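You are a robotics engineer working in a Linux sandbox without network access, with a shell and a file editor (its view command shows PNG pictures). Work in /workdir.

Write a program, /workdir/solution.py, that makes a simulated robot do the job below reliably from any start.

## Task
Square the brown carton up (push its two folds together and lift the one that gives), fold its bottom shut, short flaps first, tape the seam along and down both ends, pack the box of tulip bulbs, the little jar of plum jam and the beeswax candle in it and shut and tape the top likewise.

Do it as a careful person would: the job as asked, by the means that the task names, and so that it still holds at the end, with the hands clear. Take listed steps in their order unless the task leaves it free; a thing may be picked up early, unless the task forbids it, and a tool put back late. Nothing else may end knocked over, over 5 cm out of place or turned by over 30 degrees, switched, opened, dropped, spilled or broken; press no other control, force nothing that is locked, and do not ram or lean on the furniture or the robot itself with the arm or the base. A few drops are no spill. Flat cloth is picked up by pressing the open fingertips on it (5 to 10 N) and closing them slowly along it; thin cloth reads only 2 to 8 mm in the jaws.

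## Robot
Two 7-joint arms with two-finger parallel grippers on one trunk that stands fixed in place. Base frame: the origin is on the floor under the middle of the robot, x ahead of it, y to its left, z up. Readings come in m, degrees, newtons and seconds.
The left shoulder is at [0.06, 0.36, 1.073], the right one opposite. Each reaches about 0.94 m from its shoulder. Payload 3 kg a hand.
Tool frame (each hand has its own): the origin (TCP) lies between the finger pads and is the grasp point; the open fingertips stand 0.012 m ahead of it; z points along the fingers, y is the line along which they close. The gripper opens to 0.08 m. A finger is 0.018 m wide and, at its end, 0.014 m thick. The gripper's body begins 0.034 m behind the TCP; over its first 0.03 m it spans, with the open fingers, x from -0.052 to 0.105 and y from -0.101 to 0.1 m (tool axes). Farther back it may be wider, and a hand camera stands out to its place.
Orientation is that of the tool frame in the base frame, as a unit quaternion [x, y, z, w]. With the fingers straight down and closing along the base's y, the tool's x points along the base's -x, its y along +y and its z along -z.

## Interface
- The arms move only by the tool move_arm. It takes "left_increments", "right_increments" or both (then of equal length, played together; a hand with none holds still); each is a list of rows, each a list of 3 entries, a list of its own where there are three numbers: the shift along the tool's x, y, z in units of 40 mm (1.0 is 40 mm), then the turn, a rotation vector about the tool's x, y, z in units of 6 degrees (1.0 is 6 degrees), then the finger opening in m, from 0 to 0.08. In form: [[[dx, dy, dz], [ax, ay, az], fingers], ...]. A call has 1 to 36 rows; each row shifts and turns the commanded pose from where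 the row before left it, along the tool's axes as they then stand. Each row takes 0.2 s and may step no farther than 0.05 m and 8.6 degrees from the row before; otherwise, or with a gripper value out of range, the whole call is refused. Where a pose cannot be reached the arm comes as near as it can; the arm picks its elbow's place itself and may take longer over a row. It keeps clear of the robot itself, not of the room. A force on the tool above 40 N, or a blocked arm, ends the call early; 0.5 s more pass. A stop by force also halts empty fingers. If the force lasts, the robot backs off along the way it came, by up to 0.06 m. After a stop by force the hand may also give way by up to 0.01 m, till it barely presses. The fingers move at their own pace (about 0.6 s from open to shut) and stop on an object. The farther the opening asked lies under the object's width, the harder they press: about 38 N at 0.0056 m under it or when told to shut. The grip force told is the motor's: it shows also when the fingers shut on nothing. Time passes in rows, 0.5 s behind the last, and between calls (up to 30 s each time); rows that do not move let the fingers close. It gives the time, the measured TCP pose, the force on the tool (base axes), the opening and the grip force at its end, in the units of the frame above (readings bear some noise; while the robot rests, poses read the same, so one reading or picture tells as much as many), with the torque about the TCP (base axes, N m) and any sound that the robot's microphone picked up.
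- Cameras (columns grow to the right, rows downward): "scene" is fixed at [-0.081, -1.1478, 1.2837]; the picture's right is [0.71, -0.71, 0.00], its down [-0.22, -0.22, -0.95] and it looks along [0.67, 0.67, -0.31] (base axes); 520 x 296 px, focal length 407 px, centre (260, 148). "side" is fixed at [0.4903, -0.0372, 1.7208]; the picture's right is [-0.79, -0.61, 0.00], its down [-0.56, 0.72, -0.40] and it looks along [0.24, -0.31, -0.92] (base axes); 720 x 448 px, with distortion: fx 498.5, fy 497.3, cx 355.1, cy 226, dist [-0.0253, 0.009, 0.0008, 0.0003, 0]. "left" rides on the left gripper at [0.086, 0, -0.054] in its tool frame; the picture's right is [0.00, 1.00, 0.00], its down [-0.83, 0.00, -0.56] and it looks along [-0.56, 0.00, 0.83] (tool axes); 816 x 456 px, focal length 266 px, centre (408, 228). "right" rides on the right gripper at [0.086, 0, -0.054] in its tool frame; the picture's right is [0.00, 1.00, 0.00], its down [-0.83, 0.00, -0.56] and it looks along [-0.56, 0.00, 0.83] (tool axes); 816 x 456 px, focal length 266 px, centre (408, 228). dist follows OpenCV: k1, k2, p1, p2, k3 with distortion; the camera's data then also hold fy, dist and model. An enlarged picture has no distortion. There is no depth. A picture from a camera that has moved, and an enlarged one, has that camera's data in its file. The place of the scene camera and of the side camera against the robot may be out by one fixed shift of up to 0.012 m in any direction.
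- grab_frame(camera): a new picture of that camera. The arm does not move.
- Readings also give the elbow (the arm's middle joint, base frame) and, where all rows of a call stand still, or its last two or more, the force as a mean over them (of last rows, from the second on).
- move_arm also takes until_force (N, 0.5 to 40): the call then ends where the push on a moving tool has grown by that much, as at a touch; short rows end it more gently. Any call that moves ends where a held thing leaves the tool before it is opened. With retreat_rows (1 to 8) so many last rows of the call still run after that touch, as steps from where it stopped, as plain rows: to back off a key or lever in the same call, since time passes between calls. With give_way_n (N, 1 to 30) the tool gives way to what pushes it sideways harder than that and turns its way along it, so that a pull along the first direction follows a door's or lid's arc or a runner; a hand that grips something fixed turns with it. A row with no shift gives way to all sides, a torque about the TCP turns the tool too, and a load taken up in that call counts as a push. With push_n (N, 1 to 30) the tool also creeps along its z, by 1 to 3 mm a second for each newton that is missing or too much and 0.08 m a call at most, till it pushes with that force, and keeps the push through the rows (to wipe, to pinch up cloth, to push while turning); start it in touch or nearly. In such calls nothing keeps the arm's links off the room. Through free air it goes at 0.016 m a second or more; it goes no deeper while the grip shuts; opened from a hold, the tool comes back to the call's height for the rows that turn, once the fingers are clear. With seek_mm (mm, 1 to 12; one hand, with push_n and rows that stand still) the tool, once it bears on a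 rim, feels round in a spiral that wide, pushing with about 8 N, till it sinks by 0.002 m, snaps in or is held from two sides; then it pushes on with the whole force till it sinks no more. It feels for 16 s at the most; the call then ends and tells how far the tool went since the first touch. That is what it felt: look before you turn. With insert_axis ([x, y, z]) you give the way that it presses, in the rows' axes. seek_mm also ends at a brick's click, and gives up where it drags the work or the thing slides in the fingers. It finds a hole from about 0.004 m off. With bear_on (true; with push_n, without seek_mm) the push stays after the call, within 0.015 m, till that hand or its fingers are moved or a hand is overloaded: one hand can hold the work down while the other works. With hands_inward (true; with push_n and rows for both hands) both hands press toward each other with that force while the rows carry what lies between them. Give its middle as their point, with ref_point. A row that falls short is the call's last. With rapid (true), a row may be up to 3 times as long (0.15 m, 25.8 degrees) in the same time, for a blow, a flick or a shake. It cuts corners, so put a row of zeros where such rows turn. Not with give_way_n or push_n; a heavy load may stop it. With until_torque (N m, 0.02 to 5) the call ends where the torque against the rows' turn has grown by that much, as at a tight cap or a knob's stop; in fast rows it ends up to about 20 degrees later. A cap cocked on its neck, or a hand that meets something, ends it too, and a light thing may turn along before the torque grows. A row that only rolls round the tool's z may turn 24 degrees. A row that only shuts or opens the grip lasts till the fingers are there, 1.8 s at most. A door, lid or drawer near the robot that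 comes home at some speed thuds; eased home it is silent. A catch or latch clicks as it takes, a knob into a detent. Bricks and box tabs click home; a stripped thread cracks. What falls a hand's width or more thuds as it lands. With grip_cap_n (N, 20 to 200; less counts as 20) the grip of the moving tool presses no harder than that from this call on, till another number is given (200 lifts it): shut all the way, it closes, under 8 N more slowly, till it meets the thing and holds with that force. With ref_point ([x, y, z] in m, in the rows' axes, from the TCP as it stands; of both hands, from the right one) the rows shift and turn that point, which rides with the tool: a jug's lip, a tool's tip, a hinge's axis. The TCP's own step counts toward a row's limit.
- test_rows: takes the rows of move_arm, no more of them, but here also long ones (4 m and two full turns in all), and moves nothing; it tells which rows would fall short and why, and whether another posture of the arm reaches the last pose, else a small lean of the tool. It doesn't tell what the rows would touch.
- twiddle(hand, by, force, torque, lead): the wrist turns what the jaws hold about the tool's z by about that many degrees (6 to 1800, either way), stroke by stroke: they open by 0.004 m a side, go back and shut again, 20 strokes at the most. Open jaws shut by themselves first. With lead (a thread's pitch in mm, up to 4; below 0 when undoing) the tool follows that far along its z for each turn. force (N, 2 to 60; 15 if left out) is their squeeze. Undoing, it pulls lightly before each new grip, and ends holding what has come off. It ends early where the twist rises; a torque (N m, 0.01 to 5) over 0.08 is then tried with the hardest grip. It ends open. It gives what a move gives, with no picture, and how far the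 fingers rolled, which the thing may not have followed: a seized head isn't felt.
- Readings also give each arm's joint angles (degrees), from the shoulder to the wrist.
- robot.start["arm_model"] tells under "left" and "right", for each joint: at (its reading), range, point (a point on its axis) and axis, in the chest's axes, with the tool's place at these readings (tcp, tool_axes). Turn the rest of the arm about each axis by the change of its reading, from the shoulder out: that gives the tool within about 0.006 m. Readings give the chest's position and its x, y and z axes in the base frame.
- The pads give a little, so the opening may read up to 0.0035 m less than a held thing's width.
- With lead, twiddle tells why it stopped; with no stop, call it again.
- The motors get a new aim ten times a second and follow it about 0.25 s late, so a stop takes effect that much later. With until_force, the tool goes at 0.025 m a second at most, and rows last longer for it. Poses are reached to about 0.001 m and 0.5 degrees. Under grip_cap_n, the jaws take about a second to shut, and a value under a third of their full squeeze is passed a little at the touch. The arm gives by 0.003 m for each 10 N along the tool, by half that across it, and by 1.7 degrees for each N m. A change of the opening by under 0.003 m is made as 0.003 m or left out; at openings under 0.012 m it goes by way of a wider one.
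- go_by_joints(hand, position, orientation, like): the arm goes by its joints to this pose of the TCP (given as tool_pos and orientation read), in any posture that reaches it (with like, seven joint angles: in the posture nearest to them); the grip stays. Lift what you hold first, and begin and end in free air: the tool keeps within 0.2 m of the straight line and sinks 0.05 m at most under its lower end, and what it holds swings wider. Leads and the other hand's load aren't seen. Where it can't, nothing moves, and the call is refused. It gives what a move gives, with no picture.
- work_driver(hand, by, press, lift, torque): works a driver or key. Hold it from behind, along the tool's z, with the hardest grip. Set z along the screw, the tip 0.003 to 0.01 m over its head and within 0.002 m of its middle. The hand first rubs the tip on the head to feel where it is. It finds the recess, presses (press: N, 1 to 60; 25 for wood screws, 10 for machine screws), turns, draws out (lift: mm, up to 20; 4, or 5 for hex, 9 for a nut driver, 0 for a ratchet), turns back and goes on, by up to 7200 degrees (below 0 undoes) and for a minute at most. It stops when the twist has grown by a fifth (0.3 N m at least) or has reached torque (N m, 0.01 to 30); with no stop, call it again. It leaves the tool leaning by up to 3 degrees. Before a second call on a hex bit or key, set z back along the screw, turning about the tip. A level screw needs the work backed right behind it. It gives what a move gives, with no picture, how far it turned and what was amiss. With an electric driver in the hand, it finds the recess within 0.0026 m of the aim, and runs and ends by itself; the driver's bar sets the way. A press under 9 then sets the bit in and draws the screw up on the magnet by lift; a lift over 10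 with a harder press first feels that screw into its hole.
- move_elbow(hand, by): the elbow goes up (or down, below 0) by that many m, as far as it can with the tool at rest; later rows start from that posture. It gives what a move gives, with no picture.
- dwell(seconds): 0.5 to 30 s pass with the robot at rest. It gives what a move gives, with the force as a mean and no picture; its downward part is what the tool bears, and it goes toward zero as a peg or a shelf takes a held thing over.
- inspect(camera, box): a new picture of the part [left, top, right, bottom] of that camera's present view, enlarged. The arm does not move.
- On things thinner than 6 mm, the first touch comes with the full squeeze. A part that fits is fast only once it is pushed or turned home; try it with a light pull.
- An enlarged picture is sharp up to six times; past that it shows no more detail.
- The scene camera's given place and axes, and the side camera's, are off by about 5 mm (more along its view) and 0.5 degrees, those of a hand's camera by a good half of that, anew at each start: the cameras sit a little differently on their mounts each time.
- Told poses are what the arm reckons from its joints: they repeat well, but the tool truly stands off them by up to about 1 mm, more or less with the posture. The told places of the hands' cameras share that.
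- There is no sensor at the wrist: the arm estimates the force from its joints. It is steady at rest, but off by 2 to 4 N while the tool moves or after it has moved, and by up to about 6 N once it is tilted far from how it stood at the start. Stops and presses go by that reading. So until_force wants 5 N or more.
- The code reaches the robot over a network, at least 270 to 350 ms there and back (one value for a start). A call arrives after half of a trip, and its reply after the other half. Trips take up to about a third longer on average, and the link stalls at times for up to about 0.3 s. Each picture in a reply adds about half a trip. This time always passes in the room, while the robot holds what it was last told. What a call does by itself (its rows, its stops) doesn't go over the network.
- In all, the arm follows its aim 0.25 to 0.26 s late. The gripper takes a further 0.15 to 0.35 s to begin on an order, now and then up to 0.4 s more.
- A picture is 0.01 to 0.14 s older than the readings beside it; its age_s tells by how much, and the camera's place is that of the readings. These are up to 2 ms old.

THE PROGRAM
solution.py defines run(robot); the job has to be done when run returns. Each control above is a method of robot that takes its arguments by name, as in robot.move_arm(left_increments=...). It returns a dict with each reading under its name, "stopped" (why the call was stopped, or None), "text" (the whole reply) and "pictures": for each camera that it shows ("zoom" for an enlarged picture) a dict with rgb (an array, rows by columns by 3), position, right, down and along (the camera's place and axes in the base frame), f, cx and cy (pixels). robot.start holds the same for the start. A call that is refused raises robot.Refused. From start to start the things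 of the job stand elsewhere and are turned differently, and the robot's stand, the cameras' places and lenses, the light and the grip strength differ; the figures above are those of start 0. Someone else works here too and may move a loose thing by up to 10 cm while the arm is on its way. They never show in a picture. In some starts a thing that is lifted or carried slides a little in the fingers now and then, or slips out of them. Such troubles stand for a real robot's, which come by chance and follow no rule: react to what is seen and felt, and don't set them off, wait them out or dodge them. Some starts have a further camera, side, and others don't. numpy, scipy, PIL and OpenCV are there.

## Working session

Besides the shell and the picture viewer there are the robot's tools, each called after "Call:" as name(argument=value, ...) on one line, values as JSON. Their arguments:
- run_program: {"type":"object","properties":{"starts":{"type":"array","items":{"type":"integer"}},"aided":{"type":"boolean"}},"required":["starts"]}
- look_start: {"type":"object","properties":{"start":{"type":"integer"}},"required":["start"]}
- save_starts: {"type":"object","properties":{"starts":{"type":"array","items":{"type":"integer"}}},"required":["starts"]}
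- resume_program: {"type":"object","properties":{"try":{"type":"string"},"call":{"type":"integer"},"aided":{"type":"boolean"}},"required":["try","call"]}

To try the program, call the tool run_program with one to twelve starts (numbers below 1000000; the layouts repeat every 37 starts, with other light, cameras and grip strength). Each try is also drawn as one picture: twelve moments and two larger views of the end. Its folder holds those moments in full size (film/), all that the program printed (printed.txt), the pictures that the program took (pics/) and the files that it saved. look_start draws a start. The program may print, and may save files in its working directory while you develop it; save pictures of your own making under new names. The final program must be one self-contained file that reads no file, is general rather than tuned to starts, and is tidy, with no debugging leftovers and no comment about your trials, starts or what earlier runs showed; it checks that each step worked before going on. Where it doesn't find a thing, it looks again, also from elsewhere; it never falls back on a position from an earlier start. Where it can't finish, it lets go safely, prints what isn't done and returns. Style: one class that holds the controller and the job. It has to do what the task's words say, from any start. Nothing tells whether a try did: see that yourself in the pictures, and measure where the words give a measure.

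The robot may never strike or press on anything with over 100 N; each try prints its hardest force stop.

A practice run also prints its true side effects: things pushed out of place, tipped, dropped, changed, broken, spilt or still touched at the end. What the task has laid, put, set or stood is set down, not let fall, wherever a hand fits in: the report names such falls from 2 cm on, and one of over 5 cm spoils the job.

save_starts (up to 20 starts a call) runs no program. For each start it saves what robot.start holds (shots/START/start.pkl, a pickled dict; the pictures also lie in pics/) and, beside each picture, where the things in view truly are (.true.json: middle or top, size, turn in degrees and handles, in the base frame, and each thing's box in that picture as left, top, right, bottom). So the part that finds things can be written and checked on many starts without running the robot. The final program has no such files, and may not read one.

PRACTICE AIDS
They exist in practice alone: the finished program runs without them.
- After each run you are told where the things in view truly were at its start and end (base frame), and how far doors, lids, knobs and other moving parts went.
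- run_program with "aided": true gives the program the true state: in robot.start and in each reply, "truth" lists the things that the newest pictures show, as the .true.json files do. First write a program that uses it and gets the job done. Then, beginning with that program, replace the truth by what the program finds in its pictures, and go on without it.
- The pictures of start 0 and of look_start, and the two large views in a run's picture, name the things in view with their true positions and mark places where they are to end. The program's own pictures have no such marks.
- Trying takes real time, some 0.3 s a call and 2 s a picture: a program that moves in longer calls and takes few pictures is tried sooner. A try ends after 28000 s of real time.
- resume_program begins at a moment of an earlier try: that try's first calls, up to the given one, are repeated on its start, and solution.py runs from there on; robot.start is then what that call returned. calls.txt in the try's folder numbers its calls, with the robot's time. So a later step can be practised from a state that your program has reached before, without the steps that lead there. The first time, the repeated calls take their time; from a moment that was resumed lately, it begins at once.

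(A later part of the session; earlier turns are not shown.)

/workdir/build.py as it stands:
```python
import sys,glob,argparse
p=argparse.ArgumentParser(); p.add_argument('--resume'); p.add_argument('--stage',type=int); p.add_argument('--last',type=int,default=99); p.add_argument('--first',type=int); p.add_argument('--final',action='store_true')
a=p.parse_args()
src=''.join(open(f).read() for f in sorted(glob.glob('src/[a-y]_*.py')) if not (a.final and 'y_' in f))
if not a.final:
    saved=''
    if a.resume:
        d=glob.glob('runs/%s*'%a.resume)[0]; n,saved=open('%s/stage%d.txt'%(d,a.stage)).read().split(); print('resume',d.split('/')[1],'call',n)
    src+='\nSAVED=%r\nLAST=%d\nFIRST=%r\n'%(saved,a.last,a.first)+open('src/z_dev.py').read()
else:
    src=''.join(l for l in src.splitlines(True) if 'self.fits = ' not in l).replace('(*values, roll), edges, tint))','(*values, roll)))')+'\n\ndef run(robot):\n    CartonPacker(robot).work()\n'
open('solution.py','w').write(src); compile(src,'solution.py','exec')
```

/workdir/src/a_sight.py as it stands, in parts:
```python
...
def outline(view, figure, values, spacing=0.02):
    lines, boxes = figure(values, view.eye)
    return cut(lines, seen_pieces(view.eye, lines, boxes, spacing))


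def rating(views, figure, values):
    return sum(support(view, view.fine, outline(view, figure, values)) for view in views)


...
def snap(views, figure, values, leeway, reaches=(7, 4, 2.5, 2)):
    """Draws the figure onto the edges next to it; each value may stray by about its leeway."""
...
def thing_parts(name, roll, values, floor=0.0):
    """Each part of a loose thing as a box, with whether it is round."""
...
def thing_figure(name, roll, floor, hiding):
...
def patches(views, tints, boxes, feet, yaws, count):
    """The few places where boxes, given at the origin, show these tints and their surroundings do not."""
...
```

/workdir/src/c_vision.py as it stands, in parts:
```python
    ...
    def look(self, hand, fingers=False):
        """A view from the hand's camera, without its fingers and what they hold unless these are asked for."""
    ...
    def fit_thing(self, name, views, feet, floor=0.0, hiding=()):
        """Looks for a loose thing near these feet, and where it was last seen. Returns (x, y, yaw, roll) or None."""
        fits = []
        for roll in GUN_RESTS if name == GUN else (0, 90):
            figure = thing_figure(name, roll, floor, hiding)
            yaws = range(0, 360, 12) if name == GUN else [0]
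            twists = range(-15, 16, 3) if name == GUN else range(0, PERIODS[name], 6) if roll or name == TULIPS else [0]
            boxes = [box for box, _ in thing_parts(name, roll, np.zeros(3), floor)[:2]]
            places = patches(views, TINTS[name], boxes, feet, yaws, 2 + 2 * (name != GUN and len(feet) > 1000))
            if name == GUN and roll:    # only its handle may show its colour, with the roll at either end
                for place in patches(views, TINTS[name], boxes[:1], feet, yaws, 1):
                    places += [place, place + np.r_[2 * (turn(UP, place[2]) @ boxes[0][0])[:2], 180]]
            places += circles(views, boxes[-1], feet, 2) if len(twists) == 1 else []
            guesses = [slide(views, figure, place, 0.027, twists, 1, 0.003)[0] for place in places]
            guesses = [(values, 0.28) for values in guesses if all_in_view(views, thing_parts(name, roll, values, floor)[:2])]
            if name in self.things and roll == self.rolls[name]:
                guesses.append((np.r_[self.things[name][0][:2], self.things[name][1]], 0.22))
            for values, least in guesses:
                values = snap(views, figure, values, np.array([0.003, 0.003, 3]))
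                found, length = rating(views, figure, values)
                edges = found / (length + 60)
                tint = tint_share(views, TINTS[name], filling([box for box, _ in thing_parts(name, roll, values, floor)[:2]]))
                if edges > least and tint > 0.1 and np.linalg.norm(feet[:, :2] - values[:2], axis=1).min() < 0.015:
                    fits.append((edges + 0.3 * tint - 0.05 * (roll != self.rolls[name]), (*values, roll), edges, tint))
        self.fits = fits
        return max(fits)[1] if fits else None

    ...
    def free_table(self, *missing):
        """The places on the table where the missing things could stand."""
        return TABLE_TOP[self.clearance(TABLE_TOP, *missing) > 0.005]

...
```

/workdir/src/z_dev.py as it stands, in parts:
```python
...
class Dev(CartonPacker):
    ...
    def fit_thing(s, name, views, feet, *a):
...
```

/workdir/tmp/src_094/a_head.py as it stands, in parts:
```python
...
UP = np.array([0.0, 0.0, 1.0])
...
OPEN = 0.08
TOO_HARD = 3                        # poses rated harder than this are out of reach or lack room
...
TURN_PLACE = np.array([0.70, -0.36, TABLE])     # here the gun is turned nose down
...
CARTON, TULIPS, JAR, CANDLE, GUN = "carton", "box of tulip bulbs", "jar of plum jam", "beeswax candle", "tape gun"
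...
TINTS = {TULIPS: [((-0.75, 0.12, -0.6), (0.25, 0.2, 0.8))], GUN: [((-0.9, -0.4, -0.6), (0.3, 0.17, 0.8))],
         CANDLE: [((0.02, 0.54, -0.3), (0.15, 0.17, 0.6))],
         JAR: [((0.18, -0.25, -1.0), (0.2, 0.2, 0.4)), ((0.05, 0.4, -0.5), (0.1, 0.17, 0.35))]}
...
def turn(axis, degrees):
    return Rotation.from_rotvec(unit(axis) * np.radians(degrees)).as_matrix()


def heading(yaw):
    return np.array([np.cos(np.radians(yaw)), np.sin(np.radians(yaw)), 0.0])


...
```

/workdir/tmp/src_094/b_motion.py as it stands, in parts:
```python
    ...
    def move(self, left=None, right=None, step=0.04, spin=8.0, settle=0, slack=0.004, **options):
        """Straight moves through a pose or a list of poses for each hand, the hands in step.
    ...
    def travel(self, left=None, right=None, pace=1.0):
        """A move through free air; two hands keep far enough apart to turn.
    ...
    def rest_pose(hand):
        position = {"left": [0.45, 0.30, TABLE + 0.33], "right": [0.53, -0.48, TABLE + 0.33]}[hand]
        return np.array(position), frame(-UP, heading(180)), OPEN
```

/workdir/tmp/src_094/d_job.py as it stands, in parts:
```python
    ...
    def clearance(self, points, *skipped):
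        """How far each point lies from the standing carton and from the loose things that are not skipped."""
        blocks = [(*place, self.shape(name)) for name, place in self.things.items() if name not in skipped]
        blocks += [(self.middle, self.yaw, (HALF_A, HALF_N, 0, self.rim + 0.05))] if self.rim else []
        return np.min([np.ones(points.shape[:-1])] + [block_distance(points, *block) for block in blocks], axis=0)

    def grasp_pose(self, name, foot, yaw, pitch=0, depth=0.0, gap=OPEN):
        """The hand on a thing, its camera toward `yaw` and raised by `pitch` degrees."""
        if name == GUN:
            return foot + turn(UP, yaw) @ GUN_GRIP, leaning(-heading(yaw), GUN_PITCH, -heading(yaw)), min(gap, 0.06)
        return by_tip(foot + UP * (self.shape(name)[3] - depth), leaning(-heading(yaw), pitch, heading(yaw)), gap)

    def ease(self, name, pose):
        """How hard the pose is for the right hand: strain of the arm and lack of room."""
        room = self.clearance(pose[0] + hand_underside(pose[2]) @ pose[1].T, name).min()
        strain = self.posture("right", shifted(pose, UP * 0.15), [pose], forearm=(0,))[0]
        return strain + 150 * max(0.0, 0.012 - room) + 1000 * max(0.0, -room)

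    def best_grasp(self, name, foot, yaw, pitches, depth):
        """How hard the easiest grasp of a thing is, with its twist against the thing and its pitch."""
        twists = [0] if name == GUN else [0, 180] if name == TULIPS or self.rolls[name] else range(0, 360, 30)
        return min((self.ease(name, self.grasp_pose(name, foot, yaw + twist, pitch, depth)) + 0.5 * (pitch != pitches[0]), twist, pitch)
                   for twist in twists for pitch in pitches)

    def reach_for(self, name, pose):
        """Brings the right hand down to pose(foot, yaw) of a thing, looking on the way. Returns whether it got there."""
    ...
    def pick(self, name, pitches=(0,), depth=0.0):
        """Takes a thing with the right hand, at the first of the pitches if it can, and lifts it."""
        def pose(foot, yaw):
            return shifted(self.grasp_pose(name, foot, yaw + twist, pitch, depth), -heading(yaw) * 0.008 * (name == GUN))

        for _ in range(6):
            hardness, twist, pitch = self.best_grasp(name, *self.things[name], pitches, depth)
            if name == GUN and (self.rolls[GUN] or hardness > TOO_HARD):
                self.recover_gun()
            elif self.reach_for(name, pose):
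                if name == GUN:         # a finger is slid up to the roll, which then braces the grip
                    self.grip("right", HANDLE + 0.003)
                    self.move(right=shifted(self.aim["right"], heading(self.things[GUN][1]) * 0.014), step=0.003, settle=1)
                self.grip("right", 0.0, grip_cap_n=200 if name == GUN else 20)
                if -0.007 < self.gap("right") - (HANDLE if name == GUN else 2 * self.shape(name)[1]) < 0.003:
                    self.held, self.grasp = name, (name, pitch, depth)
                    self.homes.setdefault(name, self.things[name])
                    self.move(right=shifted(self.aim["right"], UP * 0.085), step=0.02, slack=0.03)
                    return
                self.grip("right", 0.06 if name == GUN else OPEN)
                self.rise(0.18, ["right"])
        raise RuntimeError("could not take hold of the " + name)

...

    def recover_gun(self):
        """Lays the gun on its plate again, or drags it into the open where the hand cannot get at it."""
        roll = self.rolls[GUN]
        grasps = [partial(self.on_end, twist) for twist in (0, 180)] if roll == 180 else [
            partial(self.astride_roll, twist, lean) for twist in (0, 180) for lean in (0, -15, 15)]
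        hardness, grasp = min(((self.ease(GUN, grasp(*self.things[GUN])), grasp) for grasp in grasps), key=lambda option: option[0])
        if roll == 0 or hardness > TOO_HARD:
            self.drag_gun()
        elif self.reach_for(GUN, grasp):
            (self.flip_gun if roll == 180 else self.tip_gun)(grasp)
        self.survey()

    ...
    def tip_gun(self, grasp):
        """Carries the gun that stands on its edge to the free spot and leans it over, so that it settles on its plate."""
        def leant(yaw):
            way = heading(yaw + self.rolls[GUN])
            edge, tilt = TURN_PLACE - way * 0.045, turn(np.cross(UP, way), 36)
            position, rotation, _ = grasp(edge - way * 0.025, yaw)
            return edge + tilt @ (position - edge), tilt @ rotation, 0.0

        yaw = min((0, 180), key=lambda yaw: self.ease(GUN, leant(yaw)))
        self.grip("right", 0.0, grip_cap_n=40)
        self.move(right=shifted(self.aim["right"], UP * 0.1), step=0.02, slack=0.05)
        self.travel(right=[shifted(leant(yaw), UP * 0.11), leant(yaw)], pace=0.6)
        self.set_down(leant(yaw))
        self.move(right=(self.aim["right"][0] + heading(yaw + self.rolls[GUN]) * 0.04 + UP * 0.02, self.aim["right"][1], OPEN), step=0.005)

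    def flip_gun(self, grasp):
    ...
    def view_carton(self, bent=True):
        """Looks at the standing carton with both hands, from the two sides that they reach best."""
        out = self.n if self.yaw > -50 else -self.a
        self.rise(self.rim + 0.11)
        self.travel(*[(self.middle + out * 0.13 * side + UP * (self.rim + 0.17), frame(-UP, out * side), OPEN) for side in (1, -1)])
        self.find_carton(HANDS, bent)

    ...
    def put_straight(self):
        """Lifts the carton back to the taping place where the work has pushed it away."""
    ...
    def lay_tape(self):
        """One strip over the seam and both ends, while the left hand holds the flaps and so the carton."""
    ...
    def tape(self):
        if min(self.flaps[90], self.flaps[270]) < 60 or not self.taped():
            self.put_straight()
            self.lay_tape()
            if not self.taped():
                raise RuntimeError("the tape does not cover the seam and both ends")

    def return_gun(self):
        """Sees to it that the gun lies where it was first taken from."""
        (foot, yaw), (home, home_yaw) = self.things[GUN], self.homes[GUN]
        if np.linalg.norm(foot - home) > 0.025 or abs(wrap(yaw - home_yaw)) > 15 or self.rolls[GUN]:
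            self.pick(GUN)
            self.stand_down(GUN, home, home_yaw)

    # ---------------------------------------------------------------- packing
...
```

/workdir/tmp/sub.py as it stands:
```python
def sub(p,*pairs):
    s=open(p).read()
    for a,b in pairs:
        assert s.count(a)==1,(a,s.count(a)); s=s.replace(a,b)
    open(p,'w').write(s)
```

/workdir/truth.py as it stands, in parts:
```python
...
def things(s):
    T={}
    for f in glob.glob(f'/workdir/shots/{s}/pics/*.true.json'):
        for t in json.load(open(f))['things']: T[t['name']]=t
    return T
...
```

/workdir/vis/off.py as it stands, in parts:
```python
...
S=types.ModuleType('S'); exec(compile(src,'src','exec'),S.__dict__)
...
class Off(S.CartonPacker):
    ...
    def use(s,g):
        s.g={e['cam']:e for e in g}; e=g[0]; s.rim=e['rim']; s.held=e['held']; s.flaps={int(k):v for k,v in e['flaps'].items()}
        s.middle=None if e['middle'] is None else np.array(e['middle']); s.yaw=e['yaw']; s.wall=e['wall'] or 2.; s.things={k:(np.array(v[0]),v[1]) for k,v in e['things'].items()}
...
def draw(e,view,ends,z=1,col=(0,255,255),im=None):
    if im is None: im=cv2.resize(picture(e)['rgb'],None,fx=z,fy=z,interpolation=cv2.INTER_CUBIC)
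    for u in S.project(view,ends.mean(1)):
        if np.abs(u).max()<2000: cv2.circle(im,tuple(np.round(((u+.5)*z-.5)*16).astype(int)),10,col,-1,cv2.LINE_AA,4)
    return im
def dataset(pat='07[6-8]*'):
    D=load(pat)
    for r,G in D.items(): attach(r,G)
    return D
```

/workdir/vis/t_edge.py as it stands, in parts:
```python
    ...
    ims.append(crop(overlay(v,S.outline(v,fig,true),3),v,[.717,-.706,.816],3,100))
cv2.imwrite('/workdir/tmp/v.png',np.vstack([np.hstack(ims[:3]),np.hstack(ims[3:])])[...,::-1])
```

View /workdir/runs/096_start102/pics/440_right.png

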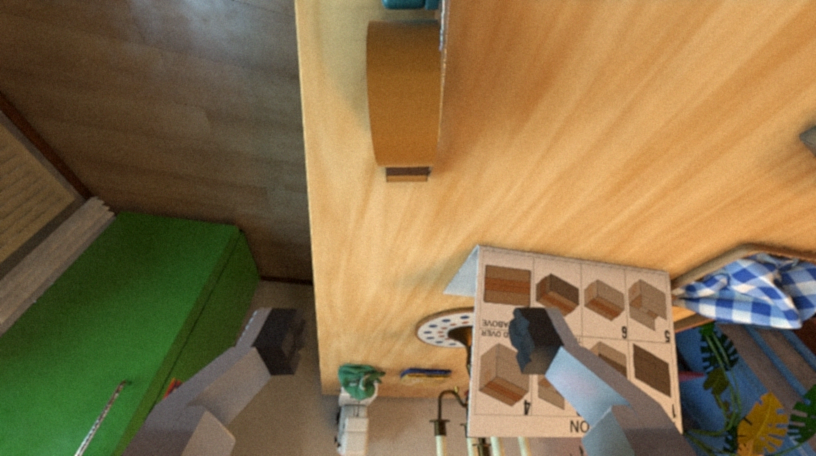

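```bash
cd /workdir && python3 - <<'E'
exec(open('tmp/sub.py').read())
sub('src/c_vision.py',
('''[(values, 0.28) for values in guesses if''','''[(values, False) for values in guesses if'''),
('''self.things[name][1]], 0.22))
            for values, least in guesses:''','''self.things[name][1]], True))
            for values, known in guesses:'''),
('''                if edges > least and tint > 0.1 and np.linalg''','''                shows = edges > (0.22 if known else 0.28) and tint > 0.1 or known and edges > 0.36
                if shows and np.linalg'''))
E
sed -n '/def fit_thing/,/def note_thing/p' src/c_vision.py; python3 build.py --resume 094_start102 --stage 16
```

```text
    def fit_thing(self, name, views, feet, floor=0.0, hiding=()):
        """Looks for a loose thing near these feet, and where it was last seen. Returns (x, y, yaw, roll) or None."""
        fits = []
        for roll in GUN_RESTS if name == GUN else (0, 90):
            figure = thing_figure(name, roll, floor, hiding)
            yaws = range(0, 360, 12) if name == GUN else [0]
            twists = range(-15, 16, 3) if name == GUN else range(0, PERIODS[name], 6) if roll or name == TULIPS else [0]
            boxes = [box for box, _ in thing_parts(name, roll, np.zeros(3), floor)[:2]]
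            places = patches(views, TINTS[name], boxes, feet, yaws, 2 + 2 * (name != GUN and len(feet) > 1000))
            if name == GUN and roll:    # only its handle may show its colour, with the roll at either end
                for place in patches(views, TINTS[name], boxes[:1], feet, yaws, 1):
                    places += [place, place + np.r_[2 * (turn(UP, place[2]) @ boxes[0][0])[:2], 180]]
            places += circles(views, boxes[-1], feet, 2) if len(twists) == 1 else []
            guesses = [slide(views, figure, place, 0.027, twists, 1, 0.003)[0] for place in places]
            guesses = [(values, False) for values in guesses if all_in_view(views, thing_parts(name, roll, values, floor)[:2])]
            if name in self.things and roll == self.rolls[name]:
                guesses.append((np.r_[self.things[name][0][:2], self.things[name][1]], True))
            for values, known in guesses:
                values = snap(views, figure, values, np.array([0.003, 0.003, 3]))
                found, length = rating(views, figure, values)
                edges = found / (length + 60)
                tint = tint_share(views, TINTS[name], filling([box for box, _ in thing_parts(name, roll, values, floor)[:2]]))
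                shows = edges > (0.22 if known else 0.28) and tint > 0.1 or known and edges > 0.36
                if shows and np.linalg.norm(feet[:, :2] - values[:2], axis=1).min() < 0.015:
                    fits.append((edges + 0.3 * tint - 0.05 * (roll != self.rolls[name]), (*values, roll), edges, tint))
        self.fits = fits
        return max(fits)[1] if fits else None

    def note_thing(self, name, fit):
resume 094_start102 call 373
```

Call:
resume_program(try="094_start102", call=373, aided=true)

```text
start 102: the program ran to its end; ended at 1398 s after 166 calls; force stops 0; side effects: none; picture: runs/097_start102/film.png
truly, at the start (base frame, m): brown carton middle [0.742, -0.219, 0.772], turned -99.0 degrees; box of tulip bulbs middle [0.62, -0.03, 0.791], turned -90.0 degrees; brown carton inside top [0.7, -0.212, 0.843], turned -99.0 degrees; little jar of plum jam middle [0.69, -0.545, 0.804], turned -90.0 degrees; beeswax candle middle [0.73, -0.05, 0.797], turned -90.0 degrees; brown carton right bottom flap middle [0.635, -0.373, 0.774], turned to -0.0 degrees (shut 90.0, open 0.0); brown carton back bottom flap middle [0.636, -0.343, 0.781], turned to 0.0 degrees (shut 90.0, open 0.0); brown carton back wall middle [0.719, -0.357, 0.781], turned to 178.0 degrees (shut 90.0, open 0.0); brown carton left bottom flap middle [0.668, -0.176, 0.778], turned to 0.0 degrees (shut 90.0, open 0.0); brown carton front bottom flap middle [0.659, -0.205, 0.772], turned to 0.0 degrees (shut 90.0, open 0.0); brown carton back top flap middle [0.802, -0.37, 0.781], turned to 0.0 degrees (shut 90.0, open 0.0); arm rest board middle [0.635, -0.475, 0.66], turned 180.0 degrees; brown carton left wall middle [0.747, -0.189, 0.778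], turned to 2.0 degrees (shut 90.0, open 0.0)
truly, at the end (base frame, m): brown carton middle [0.618, -0.205, 0.82], turned 162.0 degrees; box of tulip bulbs middle [0.683, -0.144, 0.798], turned 102.0 degrees; little jar of plum jam middle [0.59, -0.092, 0.811], turned 50.0 degrees; brown carton front top flap middle [0.629, -0.171, 0.868], turned to 90.2 degrees (shut 90.0, open 0.0); teal tape gun middle [0.731, -0.675, 0.799], turned 0.0 degrees; brown carton left top flap middle [0.699, -0.158, 0.864], turned to 89.9 degrees (shut 90.0, open 0.0); brown carton right top flap middle [0.574, -0.115, 0.864], turned to 89.9 degrees (shut 90.0, open 0.0)
truly, parts that move: brown carton right bottom flap turns from 90 (shut) to 0 (open) degrees: -0 at the start, -0 to 89.7 on the way, 89.7 at the end; brown carton back bottom flap turns from 90 (shut) to 0 (open) degrees: 0 at the start, 0 to 90 on the way, 90 at the end; brown carton back wall turns from 90 (shut) to 0 (open) degrees: 178 at the start, 92.7 to 178 on the way, 92.7 at the end; brown carton left bottom flap turns from 90 (shut) to 0 (open) degrees: 0 at the start, 0 to 89.7 on the way, 89.7 at the end; brown carton front bottom flap turns from 90 (shut) to 0 (open) degrees: 0 at the start, 0 to 90 on the way, 90 at the end; brown carton back top flap turns from 90 (shut) to 0 (open) degrees: 0 at the start, 0 to 90.3 on the way, 90.2 at the end; brown carton left wall turns from 90 (shut) to 0 (open) degrees: 2 at the start, 2 to 87.3 on the way, 87.3 at the end; brown carton front top flap turns from 90 (shut) to 0 (open) degrees: 44.2 at the start, 44 to 90.3 on the way, 90.2 at the end
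Trying to tape the top: the roller did not meet the carton
```

```bash
cd /workdir && grep -v '   err' runs/097_start102/log.txt | sed -n 12,110p | cut -c1-215
```

```text
#382 t965 travel>swing |L p(570 -111 1019) F(1 -1 1) g80.2 |R p(531 -480 1099) F(-0 -1 -1) g80.2 >> (616 -199 820) y163.0 t90 w87 t[88 88 44 44]
#383 t-1 approach>find_carton
#384 t-1 approach>find_carton
SEE carton True best0 q0.43 L5165 (633 -130) -16.9 w91 [95 46 86 45] ERR(-0.1 -0.3) -0.0 w-1.3 [6 1 -2 1] cpu0.3
#385 t969 lay_tape>hold_longs |L p(569 -110 952) F(1 -0 0) g80.2 >> (616 -199 820) y163.0 t90 w87 t[88 88 44 44]
#386 t974 lay_tape>hold_longs |L p(569 -111 884) F(0 -0 13) g40.3 >> (616 -199 820) y163.0 t90 w87 t[90 90 90 90]
#387 t977 travel>swing |R p(748 -699 1028) F(0 -2 -2) g80.2 >> (616 -199 820) y163.0 t90 w87 t[90 90 90 90]
#388 t-1 find_thing>fit_near
SEE tape gun (718 -705) 13.3 tip90 e0.41 t0.00 ERR(1.0 1.4) -0.7 tilt90 z46 cpu3.8
#389 t983 recover_gun>reach_for |R p(749 -697 918) F(-1 -2 -1) g80.2 >> (616 -199 820) y163.0 t90 w87 t[90 90 90 90]
#390 t-1 still_there>fit_near
SEE tape gun (717 -705) 14.1 tip90 e0.38 t0.00 ERR(-0.2 0.9) 0.1 tilt90 z46 cpu4.8
#391 t992 recover_gun>reach_for |R p(748 -697 866) F(-0 -2 -1) g80.2 >> (616 -199 820) y163.0 t90 w87 t[90 90 90 90]
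#392 t994 tip_gun>grip |R p(748 -697 867) F(0 -2 -1) g50.2 >> (616 -199 820) y163.0 t90 w87 t[90 90 90 90]
JUMP teal tape gun [0.717, -0.705, 0.816] 14.0 [0.718, -0.706, 0.915] 14.0 90
#393 t996 recover_gun>tip_gun |R p(749 -698 966) F(-0 -1 -6) g50.2 >> (616 -199 820) y163.0 t90 w87 t[90 90 90 90]
JUMP teal tape gun [0.718, -0.706, 0.915] 14.0 [0.703, -0.4, 0.93] 5.0 54
#394 t1000 travel>swing |R p(732 -369 973) F(-1 -3 -4) g49.8 >> (616 -199 820) y163.0 t90 w87 t[90 90 90 90]
JUMP teal tape gun [0.703, -0.4, 0.93] 5.0 [0.702, -0.4, 0.85] 5.0 54
#395 t1002 tip_gun>set_down |R p(732 -368 894) F(-0 -2 -4) g49.8 >> (616 -199 820) y163.0 t90 w87 t[90 90 90 90]
JUMP teal tape gun [0.702, -0.4, 0.85] 5.0 [0.701, -0.399, 0.818] 4.0 54
#396 t1004 tip_gun>set_down |R p(732 -368 861) F(0 -1 -2) g49.8 >> (616 -199 820) y163.0 t90 w87 t[90 90 90 90]
#397 t1006 set_down>grip |R p(731 -368 860) F(-1 -2 0) g63.8 >> (616 -199 820) y163.0 t90 w87 t[90 90 90 90]
JUMP teal tape gun [0.7, -0.395, 0.817] 5.0 [0.704, -0.376, 0.799] 6.0 0
#398 t1009 recover_gun>tip_gun |R p(732 -331 881) F(2 -8 1) g80.2 >> (622 -193 820) y168.0 t90 w87 t[90 90 90 90]
#399 t1010 survey>rise |L p(569 -110 961) F(1 -0 1) g38.8 |R p(731 -329 994) F(-0 -3 -1) g80.2 TXT left hand out of reach, approached as far as the arm can: row 3 (row 3: the arm would meet the other arm; short by 0
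#400 t1012 survey>travel |L p(569 -94 961) F(0 -2 1) g38.8 |R p(731 -344 995) F(0 -2 -0) g80.2 >> (622 -193 820) y168.0 t90 w87 t[88 88 44 44]
#401 t1014 travel>swing |L p(550 -29 1100) F(1 -1 1) g79.4 |R p(548 -519 1023) F(0 -1 -1) g80.2 >> (622 -193 820) y168.0 t90 w87 t[88 88 44 44]
#402 t-1 recover_gun>survey
#403 t-1 recover_gun>survey
SEE tape gun (770 -341) 199.8 tip0 e0.34 t0.50 ERR(65.7 34.8) -166.2 tilt0 z29 BAD cpu11.8
#404 t1030 travel>swing |L p(450 300 1100) F(1 -0 1) g79.4 >> (622 -193 820) y168.0 t90 w? t[88 88 44 ?]
#405 t1036 travel>swing |R p(800 -332 981) F(0 -0 -1) g60.0 TXT right hand out of reach, approached as far as the arm can: row 25 (row 25: the arm is stretched; short by 0.005 m and 3.0 degrees) >> (622 -193 820) y1
#406 t-1 find_thing>fit_near
SEE tape gun (706 -376) 6.5 tip0 e0.52 t0.74 ERR(2.0 0.2) 0.5 tilt0 z29 cpu4.1
#407 t1048 travel>swing |R p(669 -396 959) F(-0 -1 -2) g60.0 >> (622 -193 820) y168.0 t90 w87 t[88 88 44 44]
#408 t-1 find_thing>fit_near
SEE tape gun (703 -376) 6.4 tip0 e0.49 t0.62 ERR(-1.5 -0.4) 0.4 tilt0 z29 cpu4.9
#409 t1055 pick>reach_for |R p(666 -399 850) F(0 -2 -1) g60.0 >> (622 -193 820) y168.0 t90 w87 t[88 88 44 44]
#410 t-1 still_there>fit_near
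SEE tape gun (700 -376) 6.4 tip0 e0.37 t0.63 ERR(-3.9 -0.2) 0.4 tilt0 z29 cpu6.3
#411 t1065 pick>reach_for |R p(667 -398 801) F(-1 -1 -2) g60.0 >> (622 -193 820) y168.0 t90 w87 t[88 88 44 44]
#412 t1066 pick>grip |R p(667 -398 801) F(-1 -1 -2) g27.0 >> (622 -193 820) y168.0 t90 w87 t[88 88 44 44]
#413 t1068 lay_tape>pick |R p(681 -396 801) F(-1 -1 -1) g27.0 >> (622 -193 820) y168.0 t90 w87 t[88 88 44 44]
#414 t1070 pick>grip |R p(680 -396 801) F(-0 -2 -2) g22.0 >> (622 -193 820) y168.0 t90 w87 t[88 88 44 44]
#415 t1072 lay_tape>pick |R p(681 -396 886) F(-0 -1 -6) g22.0 HELD(-28 17 12)h(61 0 -17)t1 G32 T(-0.13 0.09 -0.05) >> (622 -193 820) y168.0 t90 w87 t[88 88 44 44]
#416 t1073 travel>swing |R p(671 -377 886) F(0 -2 -5) g22.0 HELD(-27 18 11)h(61 -1 -18)t0 G31 T(-0.29 0.21 -0.15) >> (622 -193 820) y168.0 t90 w87 t[88 88 44 44]
#417 t1081 tape>lay_tape |R p(865 -199 1052) F(0 -1 -7) g22.0 HELD(-27 18 11)h(62 0 -17)t90 G31 T(0.22 0.25 -0.16) >> (622 -193 820) y168.0 t90 w87 t[88 88 44 44]
#418 t-1 steepest>in_reach
#419 t-1 steepest>in_reach
#420 t-1 steepest>in_reach
#421 t-1 steepest>in_reach
#422 t1084 start_tape>roll |R p(873 -203 1020) F(-0 -1 -7) g22.0 HELD(-27 17 11)h(63 0 -17)t90 G32 T(0.28 0.16 -0.21) >> (622 -193 820) y168.0 t90 w87 t[88 88 44 44]
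#423 t1086 start_tape>press_roller |R p(873 -202 938) F(-0 -0 -8) g22.0 HELD(-26 17 11)h(63 1 -18)t90 G31 T(0.34 0.25 -0.11) >> (622 -193 820) y168.0 t90 w87 t[88 88 44 44]
#424 t1089 press_roller>roll |R p(873 -202 938) F(-0 -0 -8) g22.0 HELD(-26 17 11)h(63 1 -18)t90 G31 T(0.34 0.26 -0.12) >> (622 -193 820) y168.0 t90 w87 t[88 88 44 44]
#425 t1091 press_roller>roll |R p(868 -202 938) F(-1 -1 -8) g22.0 HELD(-26 17 11)h(63 1 -18)t90 G31 T(0.29 0.30 -0.09) >> (622 -193 820) y168.0 t90 w87 t[88 88 44 44]
#426 t1093 press_roller>roll |R p(866 -201 937) F(1 -2 -8) g22.0 HELD(-27 18 11)h(63 0 -17)t90 G31 T(0.26 0.30 -0.25) >> (621 -193 820) y167.0 t90 w87 t[88 88 44 44]
#427 t1095 press_roller>roll |R p(863 -200 938) F(2 -0 -8) g22.0 HELD(-27 18 11)h(63 0 -18)t90 G31 T(0.30 0.18 -0.26) >> (617 -193 820) y167.0 t90 w87 t[88 88 44 44]
#428 t1097 press_roller>roll |R p(860 -199 938) F(1 -0 -8) g22.0 HELD(-26 18 11)h(63 0 -17)t90 G31 T(0.21 0.25 -0.27) >> (614 -192 820) y166.0 t90 w87 t[88 88 44 44]
#429 t1099 press_roller>roll |R p(857 -199 938) F(-0 -1 -8) g22.0 HELD(-27 17 11)h(63 0 -17)t90 G31 T(0.29 0.25 -0.18) >> (610 -192 820) y165.0 t90 w87 t[88 88 44 44]
#430 t1102 press_roller>roll |R p(854 -198 938) F(1 -2 -8) g22.0 HELD(-27 17 12)h(62 -0 -18)t90 G31 T(0.26 0.27 -0.21) >> (607 -191 820) y165.0 t90 w87 t[88 88 44 44]
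#431 t1104 press_roller>roll |R p(851 -197 937) F(1 -2 -7) g22.0 HELD(-26 17 12)h(63 -1 -18)t90 G31 T(0.24 0.13 -0.20) >> (602 -190 820) y164.0 t90 w87 t[88 88 44 44]
#432 t1106 press_roller>roll |R p(848 -196 938) F(1 -2 -7) g22.0 HELD(-26 18 11)h(63 0 -17)t90 G31 T(0.22 0.15 -0.22) >> (600 -190 820) y164.0 t90 w87 t[88 88 44 44]
#433 t1108 press_roller>roll |R p(846 -195 938) F(2 -1 -7) g22.0 HELD(-27 17 12)h(62 -0 -18)t90 G31 T(0.28 0.15 -0.30) >> (596 -190 820) y163.0 t90 w87 t[88 88 44 44]
#434 t1110 press_roller>roll |R p(843 -194 938) F(1 -1 -8) g22.0 HELD(-27 18 11)h(62 -0 -17)t90 G31 T(0.28 0.29 -0.35) >> (593 -189 820) y162.0 t90 w87 t[88 88 44 44]
FAILED (see printed) [27.8, -29.7, -17.0, 142.7, -9.2, 66.1, 16.9] [-4.5, 60.3, 5.8, 61.1, 75.7, 76.3, 98.3]
#435 t-1 attempt>let_go
#436 t1112 let_go>grip |R p(843 -194 938) F(1 -1 -8) g22.0 HELD(-27 18 11)h(62 -0 -17)t90 G31 T(0.26 0.29 -0.34) >> (593 -189 820) y162.0 t90 w87 t[88 88 44 44]
#437 t1115 let_go>let_go |R p(844 -193 1058) F(-1 -1 -8) g22.0 HELD(-26 18 11)h(63 -1 -17)t90 G31 T(0.21 0.38 -0.01) >> (592 -189 820) y162.0 t90 w87 t[88 88 44 44]
#438 t1118 let_go>leave_carton |L p(508 491 1220) F(0 -1 1) g79.4 HELD(-26 18 11)h(63 -1 -17)t90 G31 T(0.27 0.39 0.01) >> (592 -189 820) y162.0 t90 w87 t[88 88 44 44]
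#439 t1126 let_go>leave_carton |R p(680 -474 885) F(-0 -1 -6) g22.0 HELD(-28 17 11)h(62 0 -17)t1 G31 T(-0.17 0.11 -0.01) >> (592 -189 820) y162.0 t90 w87 t[88 88 44 44]
#440 t1128 let_go>leave_carton |R p(701 -692 885) F(-0 -1 -6) g22.0 HELD(-28 17 11)h(62 0 -18)t0 G31 T(-0.13 0.08 -0.05) >> (592 -189 820) y162.0 t90 w? t[? ? ? ?]
#441 t1130 travel>swing |R p(701 -691 885) F(-0 -1 -6) g22.0 HELD(-27 17 11)h(61 0 -17)t0 G31 T(-0.13 0.11 -0.07) >> (592 -189 820) y162.0 t90 w? t[? ? ? ?]
#442 t1132 stand_down>set_down |R p(700 -692 829) F(-1 -2 -6) g22.0 HELD(-27 17 11)h(61 0 -18)t0 G31 T(-0.17 0.05 -0.03) >> (592 -189 820) y162.0 t90 w? t[? ? ? ?]
#443 t1135 stand_down>set_down |R p(699 -692 801) F(-1 -2 -5) g22.0 STOP row 9 (right hand): the force on the tool changed by as much as was asked; the  HELD(-28 17 11)h(62 0 -17)t0 G31 T(-0.19 -0.15 -0.13) >> (592 
#444 t1136 set_down>grip |R p(699 -692 802) F(-0 -2 -3) g36.1 >> (592 -189 820) y162.0 t90 w? t[? ? ? ?]
#445 t1138 stand_down>rise |R p(700 -692 949) F(0 -2 -1) g36.1 >> (592 -189 820) y162.0 t90 w? t[? ? ? ?]
#446 t-1 find_thing>fit_near
SEE tape gun (728 -675) -0.3 tip0 e0.53 t0.78 ERR(-1.9 0.1) -0.3 tilt0 z29 cpu4.7
#447 t1144 let_go>leave_carton
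#448 t1146 let_go>rise |R p(701 -692 1070) F(0 -1 -2) g36.1 >> (592 -189 820) y162.0 t90 w? t[? ? ? ?]
#449 t1150 travel>swing |L p(670 -6 1038) F(1 0 1) g79.4 |R p(596 -254 1039) F(0 -1 -2) g80.2 >> (592 -189 820) y162.0 t90 w87 t[88 88 44 44]
#450 t-1 view_carton>find_carton
#451 t-1 view_carton>find_carton
SEE carton True best1 q0.50 L3745 (611 -120) -17.3 w92 [89 44 89 45] ERR(-0.5 -0.8) 0.1 w-0.0 [1 -1 1 1] cpu0.7
#452 t1154 survey>rise |L p(671 -5 1070) F(-0 1 2) g79.4 |R p(596 -255 1069) F(-2 -2 -1) g80.2 >> (592 -189 820) y162.0 t90 w87 t[88 88 44 44]
#453 t1158 travel>swing |L p(551 -31 1100) F(1 1 0) g79.4 |R p(550 -520 1099) F(-0 -1 -2) g80.2 >> (592 -189 820) y162.0 t90 w87 t[88 88 44 44]
#454 t-1 attempt>survey
#455 t-1 attempt>survey
SEE tape gun (730 -674) 359.9 tip0 e0.42 t0.51 ERR(-0.2 0.8) -0.1 tilt0 z29 cpu11.4
#456 t1174 travel>swing |L p(449 300 1101) F(1 -0 1) g79.4 >> (592 -189 820) y162.0 t90 w? t[? ? 44 ?]
#457 t1178 travel>swing |L p(652 11 975) F(-0 -0 2) g49.8 |R p(569 -251 974) F(-1 -1 -4) g50.2 >> (592 -189 820) y162.0 t90 w87 t[88 88 44 44]
#458 t1181 put_straight>carry |L p(639 -26 837) F(-0 2 3) g49.8 |R p(581 -214 837) F(-1 -2 -3) g50.2 >> (592 -189 820) y162.0 t90 w87 t[88 88 44 44]
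#459 t1183 put_straight>carry |L p(637 -37 836) F(1 11 6) g49.8 |R p(586 -204 836) F(-4 -11 -2) g50.2 >> (593 -190 820) y163.0 t90 w87 t[88 88 44 44]
#460 t1184 put_straight>carry |L p(637 -36 845) F(2 8 -3) g49.8 |R p(586 -203 846) F(-3 -9 -6) g50.2 >> (594 -190 830) y163.0 t90 w87 t[88 88 44 44]
JUMP box of tulip bulbs [0.658, -0.128, 0.808] 102.0 [0.68, -0.144, 0.808] 102.0 1
JUMP little jar of plum jam [0.565, -0.077, 0.821] 50.0 [0.588, -0.091, 0.821] 50.0 1
#461 t1186 put_straight>carry |L p(660 -51 846) F(0 10 1) g49.8 |R p(607 -218 847) F(-3 -9 -6) g50.2 >> (615 -204 831) y162.0 t91 w87 t[88 88 44 44]
#462 t1188 put_straight>carry |L p(661 -52 836) F(-0 9 7) g49.8 |R p(607 -219 836) F(-3 -10 0) g50.2 >> (615 -205 820) y162.0 t90 w87 t[88 88 44 44]
```

```bash
cd /workdir && python3 - <<'E'
exec(open('tmp/sub.py').read())
sub('src/d_job.py',
('''            if name == GUN and (self.rolls[GUN] or hardness > TOO_HARD):
                self.recover_gun()
            elif self.reach_for(name, pose):
''','''            if name == GUN and not self.gun_is_ready():
                break
            if self.reach_for(name, pose):
'''),
('''            hardness, twist, pitch = self.best_grasp(name, *self.things[name], pitches, depth)
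''','''            _, twist, pitch = self.best_grasp(name, *self.things[name], pitches, depth)
'''),
('''    def recover_gun(self):
        """Lays the gun on its plate again, or drags it into the open where the hand cannot get at it."""
        roll = self.rolls[GUN]
''','''    def gun_is_ready(self):
        return not self.rolls[GUN] and self.ease(GUN, self.grasp_pose(GUN, *self.things[GUN])) < TOO_HARD

    def make_gun_ready(self):
        for _ in range(6):
            if self.gun_is_ready():
                return
            self.travel(left=self.rest_pose("left"))
            self.recover_gun()
            self.view_carton()

    def recover_gun(self):
        """Lays the gun on its plate again, or drags it into the open where the hand cannot get at it."""
        roll = self.rolls[GUN]
'''),
('''            edge, tilt = TURN_PLACE - way * 0.045, turn(np.cross(UP, way), 36)
''','''            edge, tilt = TURN_PLACE + heading(-90) * 0.015 - way * 0.06, turn(np.cross(UP, way), 36)
'''),
('''        self.move(right=(self.aim["right"][0] + heading(yaw + self.rolls[GUN]) * 0.04 + UP * 0.02, self.aim["right"][1], OPEN), step=0.005)
''','''        position, rotation, _ = self.aim["right"]
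        self.move(right=(position - rotation[:, 2] * 0.05, rotation, OPEN), step=0.005)
'''),
('''            self.put_straight()
            self.lay_tape()
''','''            self.make_gun_ready()
            self.put_straight()
            self.lay_tape()
'''),
('''or self.rolls[GUN]:
            self.pick(GUN)
''','''or self.rolls[GUN]:
            self.make_gun_ready()
            self.pick(GUN)
'''))
E
cd vis; cat > t_x.py <<'E'
from off import *
D=dataset('097*'); G=D['097_start102']; g=[g for g in G if g[0]['n']==402][0]; o=Off(); o.use(g)
for x in g: o.mount[x['cam']]=np.array(x['mount'])
o.rolls=dict(g[0]['rolls']); V=[o.look(x['cam']) for x in g]; true=np.array([.704,-.376,6.]); fig=S.thing_figure(S.GUN,0,0,())
o.fit_thing(S.GUN,V,o.free_table(S.GUN)); print([(round(f[0],2),round(f[2],2),np.round(np.array(f[1])*[1000,1000,1,1])) for f in o.fits])
f,l=S.rating(V,fig,S.snap(V,fig,true,np.array([.003,.003,3]))); print(f/(l+60),l)
print(o.clearance(np.array([[.704,-.376,.77]]),S.GUN),o.middle,o.rim)
boxes=[b for b,_ in S.thing_parts(S.GUN,0,np.zeros(3))[:2]]; print(np.array(S.patches(V,S.TINTS[S.GUN],boxes,o.free_table(S.GUN),range(0,360,12),6))*[1000,1000,1])
ims=[draw(x,v,S.outline(v,fig,true),1,im=draw(x,v,S.outline(v,fig,np.array(max(o.fits)[1][:3])),1,(255,0,0))) for x,v in zip(g,V)]
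cv2.imwrite('/workdir/tmp/v.png',np.hstack(ims)[...,::-1])
E
OMP_NUM_THREADS=1 python3 t_x.py
```

```text
[(np.float64(0.36), np.float64(0.31), array([ 776., -363.,  165.,    0.])), (np.float64(0.44), np.float64(0.34), array([ 770., -341.,  200.,    0.]))]
0.46580125058795063 1851.0569956148233
[0.1] [ 0.6 -0.1  0.8] 0.098
[[ 780. -350.  180.]
 [ 780. -340.  204.]
 [ 710. -380.   12.]
 [ 760. -330.  228.]
 [ 890. -300.   24.]
 [ 860. -330.   12.]]
```

View /workdir/tmp/v.png

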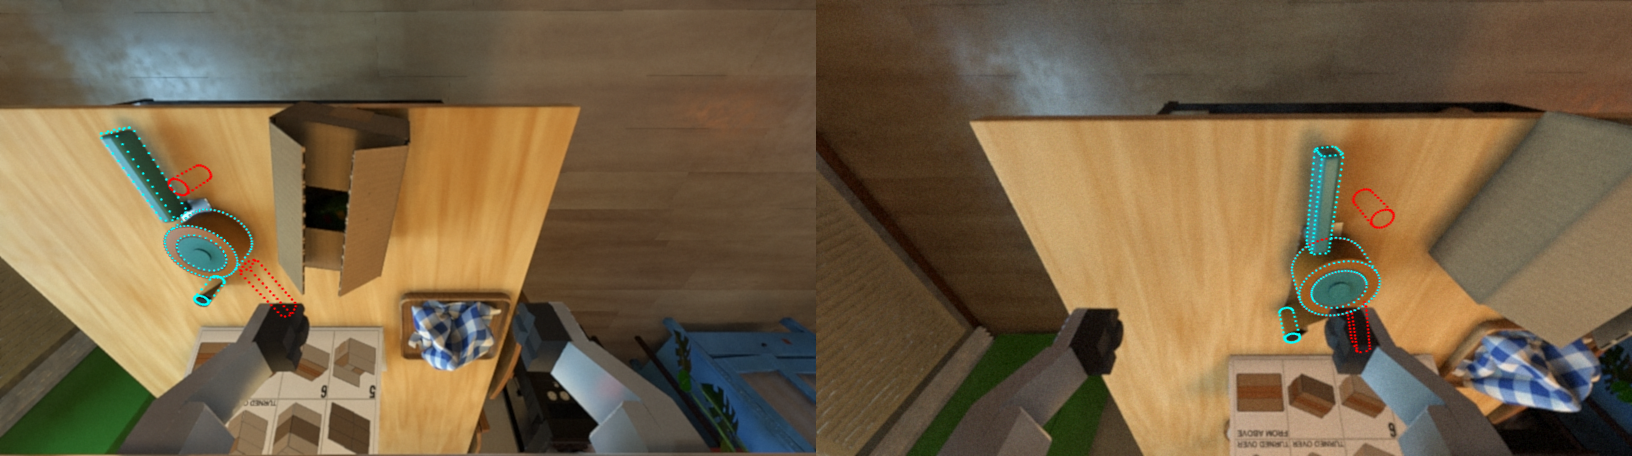

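```bash
cd /workdir && python3 - <<'E'
exec(open('tmp/sub.py').read())
sub('src/c_vision.py',
('''            if name == GUN and roll:    # only its handle may show its colour, with the roll at either end
''','''            if name == GUN:             # perhaps only its handle shows its colour, with the roll at either end
'''))
E
cd vis; OMP_NUM_THREADS=1 python3 t_x.py | head -1; cd ..; python3 build.py --resume 094_start102 --stage 16
```

```text
[(np.float64(0.36), np.float64(0.31), array([ 776., -363.,  165.,    0.])), (np.float64(0.44), np.float64(0.34), array([ 770., -341.,  200.,    0.]))]
resume 094_start102 call 373
```

Call:
resume_program(try="094_start102", call=373, aided=true)

```text
start 102: the program ran to its end; ended at 1225 s after 103 calls; force stops 0; side effects: none; picture: runs/098_start102/film.png
truly, at the start (base frame, m): brown carton middle [0.742, -0.219, 0.772], turned -99.0 degrees; box of tulip bulbs middle [0.62, -0.03, 0.791], turned -90.0 degrees; brown carton inside top [0.7, -0.212, 0.843], turned -99.0 degrees; little jar of plum jam middle [0.69, -0.545, 0.804], turned -90.0 degrees; beeswax candle middle [0.73, -0.05, 0.797], turned -90.0 degrees; brown carton right bottom flap middle [0.635, -0.373, 0.774], turned to -0.0 degrees (shut 90.0, open 0.0); brown carton back bottom flap middle [0.636, -0.343, 0.781], turned to 0.0 degrees (shut 90.0, open 0.0); brown carton back wall middle [0.719, -0.357, 0.781], turned to 178.0 degrees (shut 90.0, open 0.0); brown carton left bottom flap middle [0.668, -0.176, 0.778], turned to 0.0 degrees (shut 90.0, open 0.0); brown carton front bottom flap middle [0.659, -0.205, 0.772], turned to 0.0 degrees (shut 90.0, open 0.0); brown carton back top flap middle [0.802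, -0.37, 0.781], turned to 0.0 degrees (shut 90.0, open 0.0); arm rest board middle [0.635, -0.475, 0.66], turned 180.0 degrees; brown carton left wall middle [0.747, -0.189, 0.778], turned to 2.0 degrees (shut 90.0, open 0.0)
truly, at the end (base frame, m): brown carton middle [0.618, -0.2, 0.82], turned 163.0 degrees; box of tulip bulbs middle [0.68, -0.137, 0.798], turned 103.0 degrees; little jar of plum jam middle [0.588, -0.086, 0.811], turned 51.0 degrees; brown carton front top flap middle [0.628, -0.165, 0.868], turned to 90.2 degrees (shut 90.0, open 0.0); teal tape gun middle [0.73, -0.675, 0.799], turned 0.0 degrees; brown carton left top flap middle [0.698, -0.15, 0.864], turned to 89.9 degrees (shut 90.0, open 0.0); brown carton right top flap middle [0.572, -0.109, 0.864], turned to 89.9 degrees (shut 90.0, open 0.0)
truly, parts that move: brown carton right bottom flap turns from 90 (shut) to 0 (open) degrees: -0 at the start, -0 to 89.7 on the way, 89.7 at the end; brown carton back bottom flap turns from 90 (shut) to 0 (open) degrees: 0 at the start, 0 to 90 on the way, 90 at the end; brown carton back wall turns from 90 (shut) to 0 (open) degrees: 178 at the start, 92.7 to 178 on the way, 92.7 at the end; brown carton left bottom flap turns from 90 (shut) to 0 (open) degrees: 0 at the start, 0 to 89.7 on the way, 89.7 at the end; brown carton front bottom flap turns from 90 (shut) to 0 (open) degrees: 0 at the start, 0 to 90 on the way, 90 at the end; brown carton back top flap turns from 90 (shut) to 0 (open) degrees: 0 at the start, 0 to 90.3 on the way, 90.2 at the end; brown carton left wall turns from 90 (shut) to 0 (open) degrees: 2 at the start, 2 to 87.3 on the way, 87.3 at the end; brown carton front top flap turns from 90 (shut) to 0 (open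) degrees: 44.2 at the start, 44.2 to 90.3 on the way, 90.2 at the end
```

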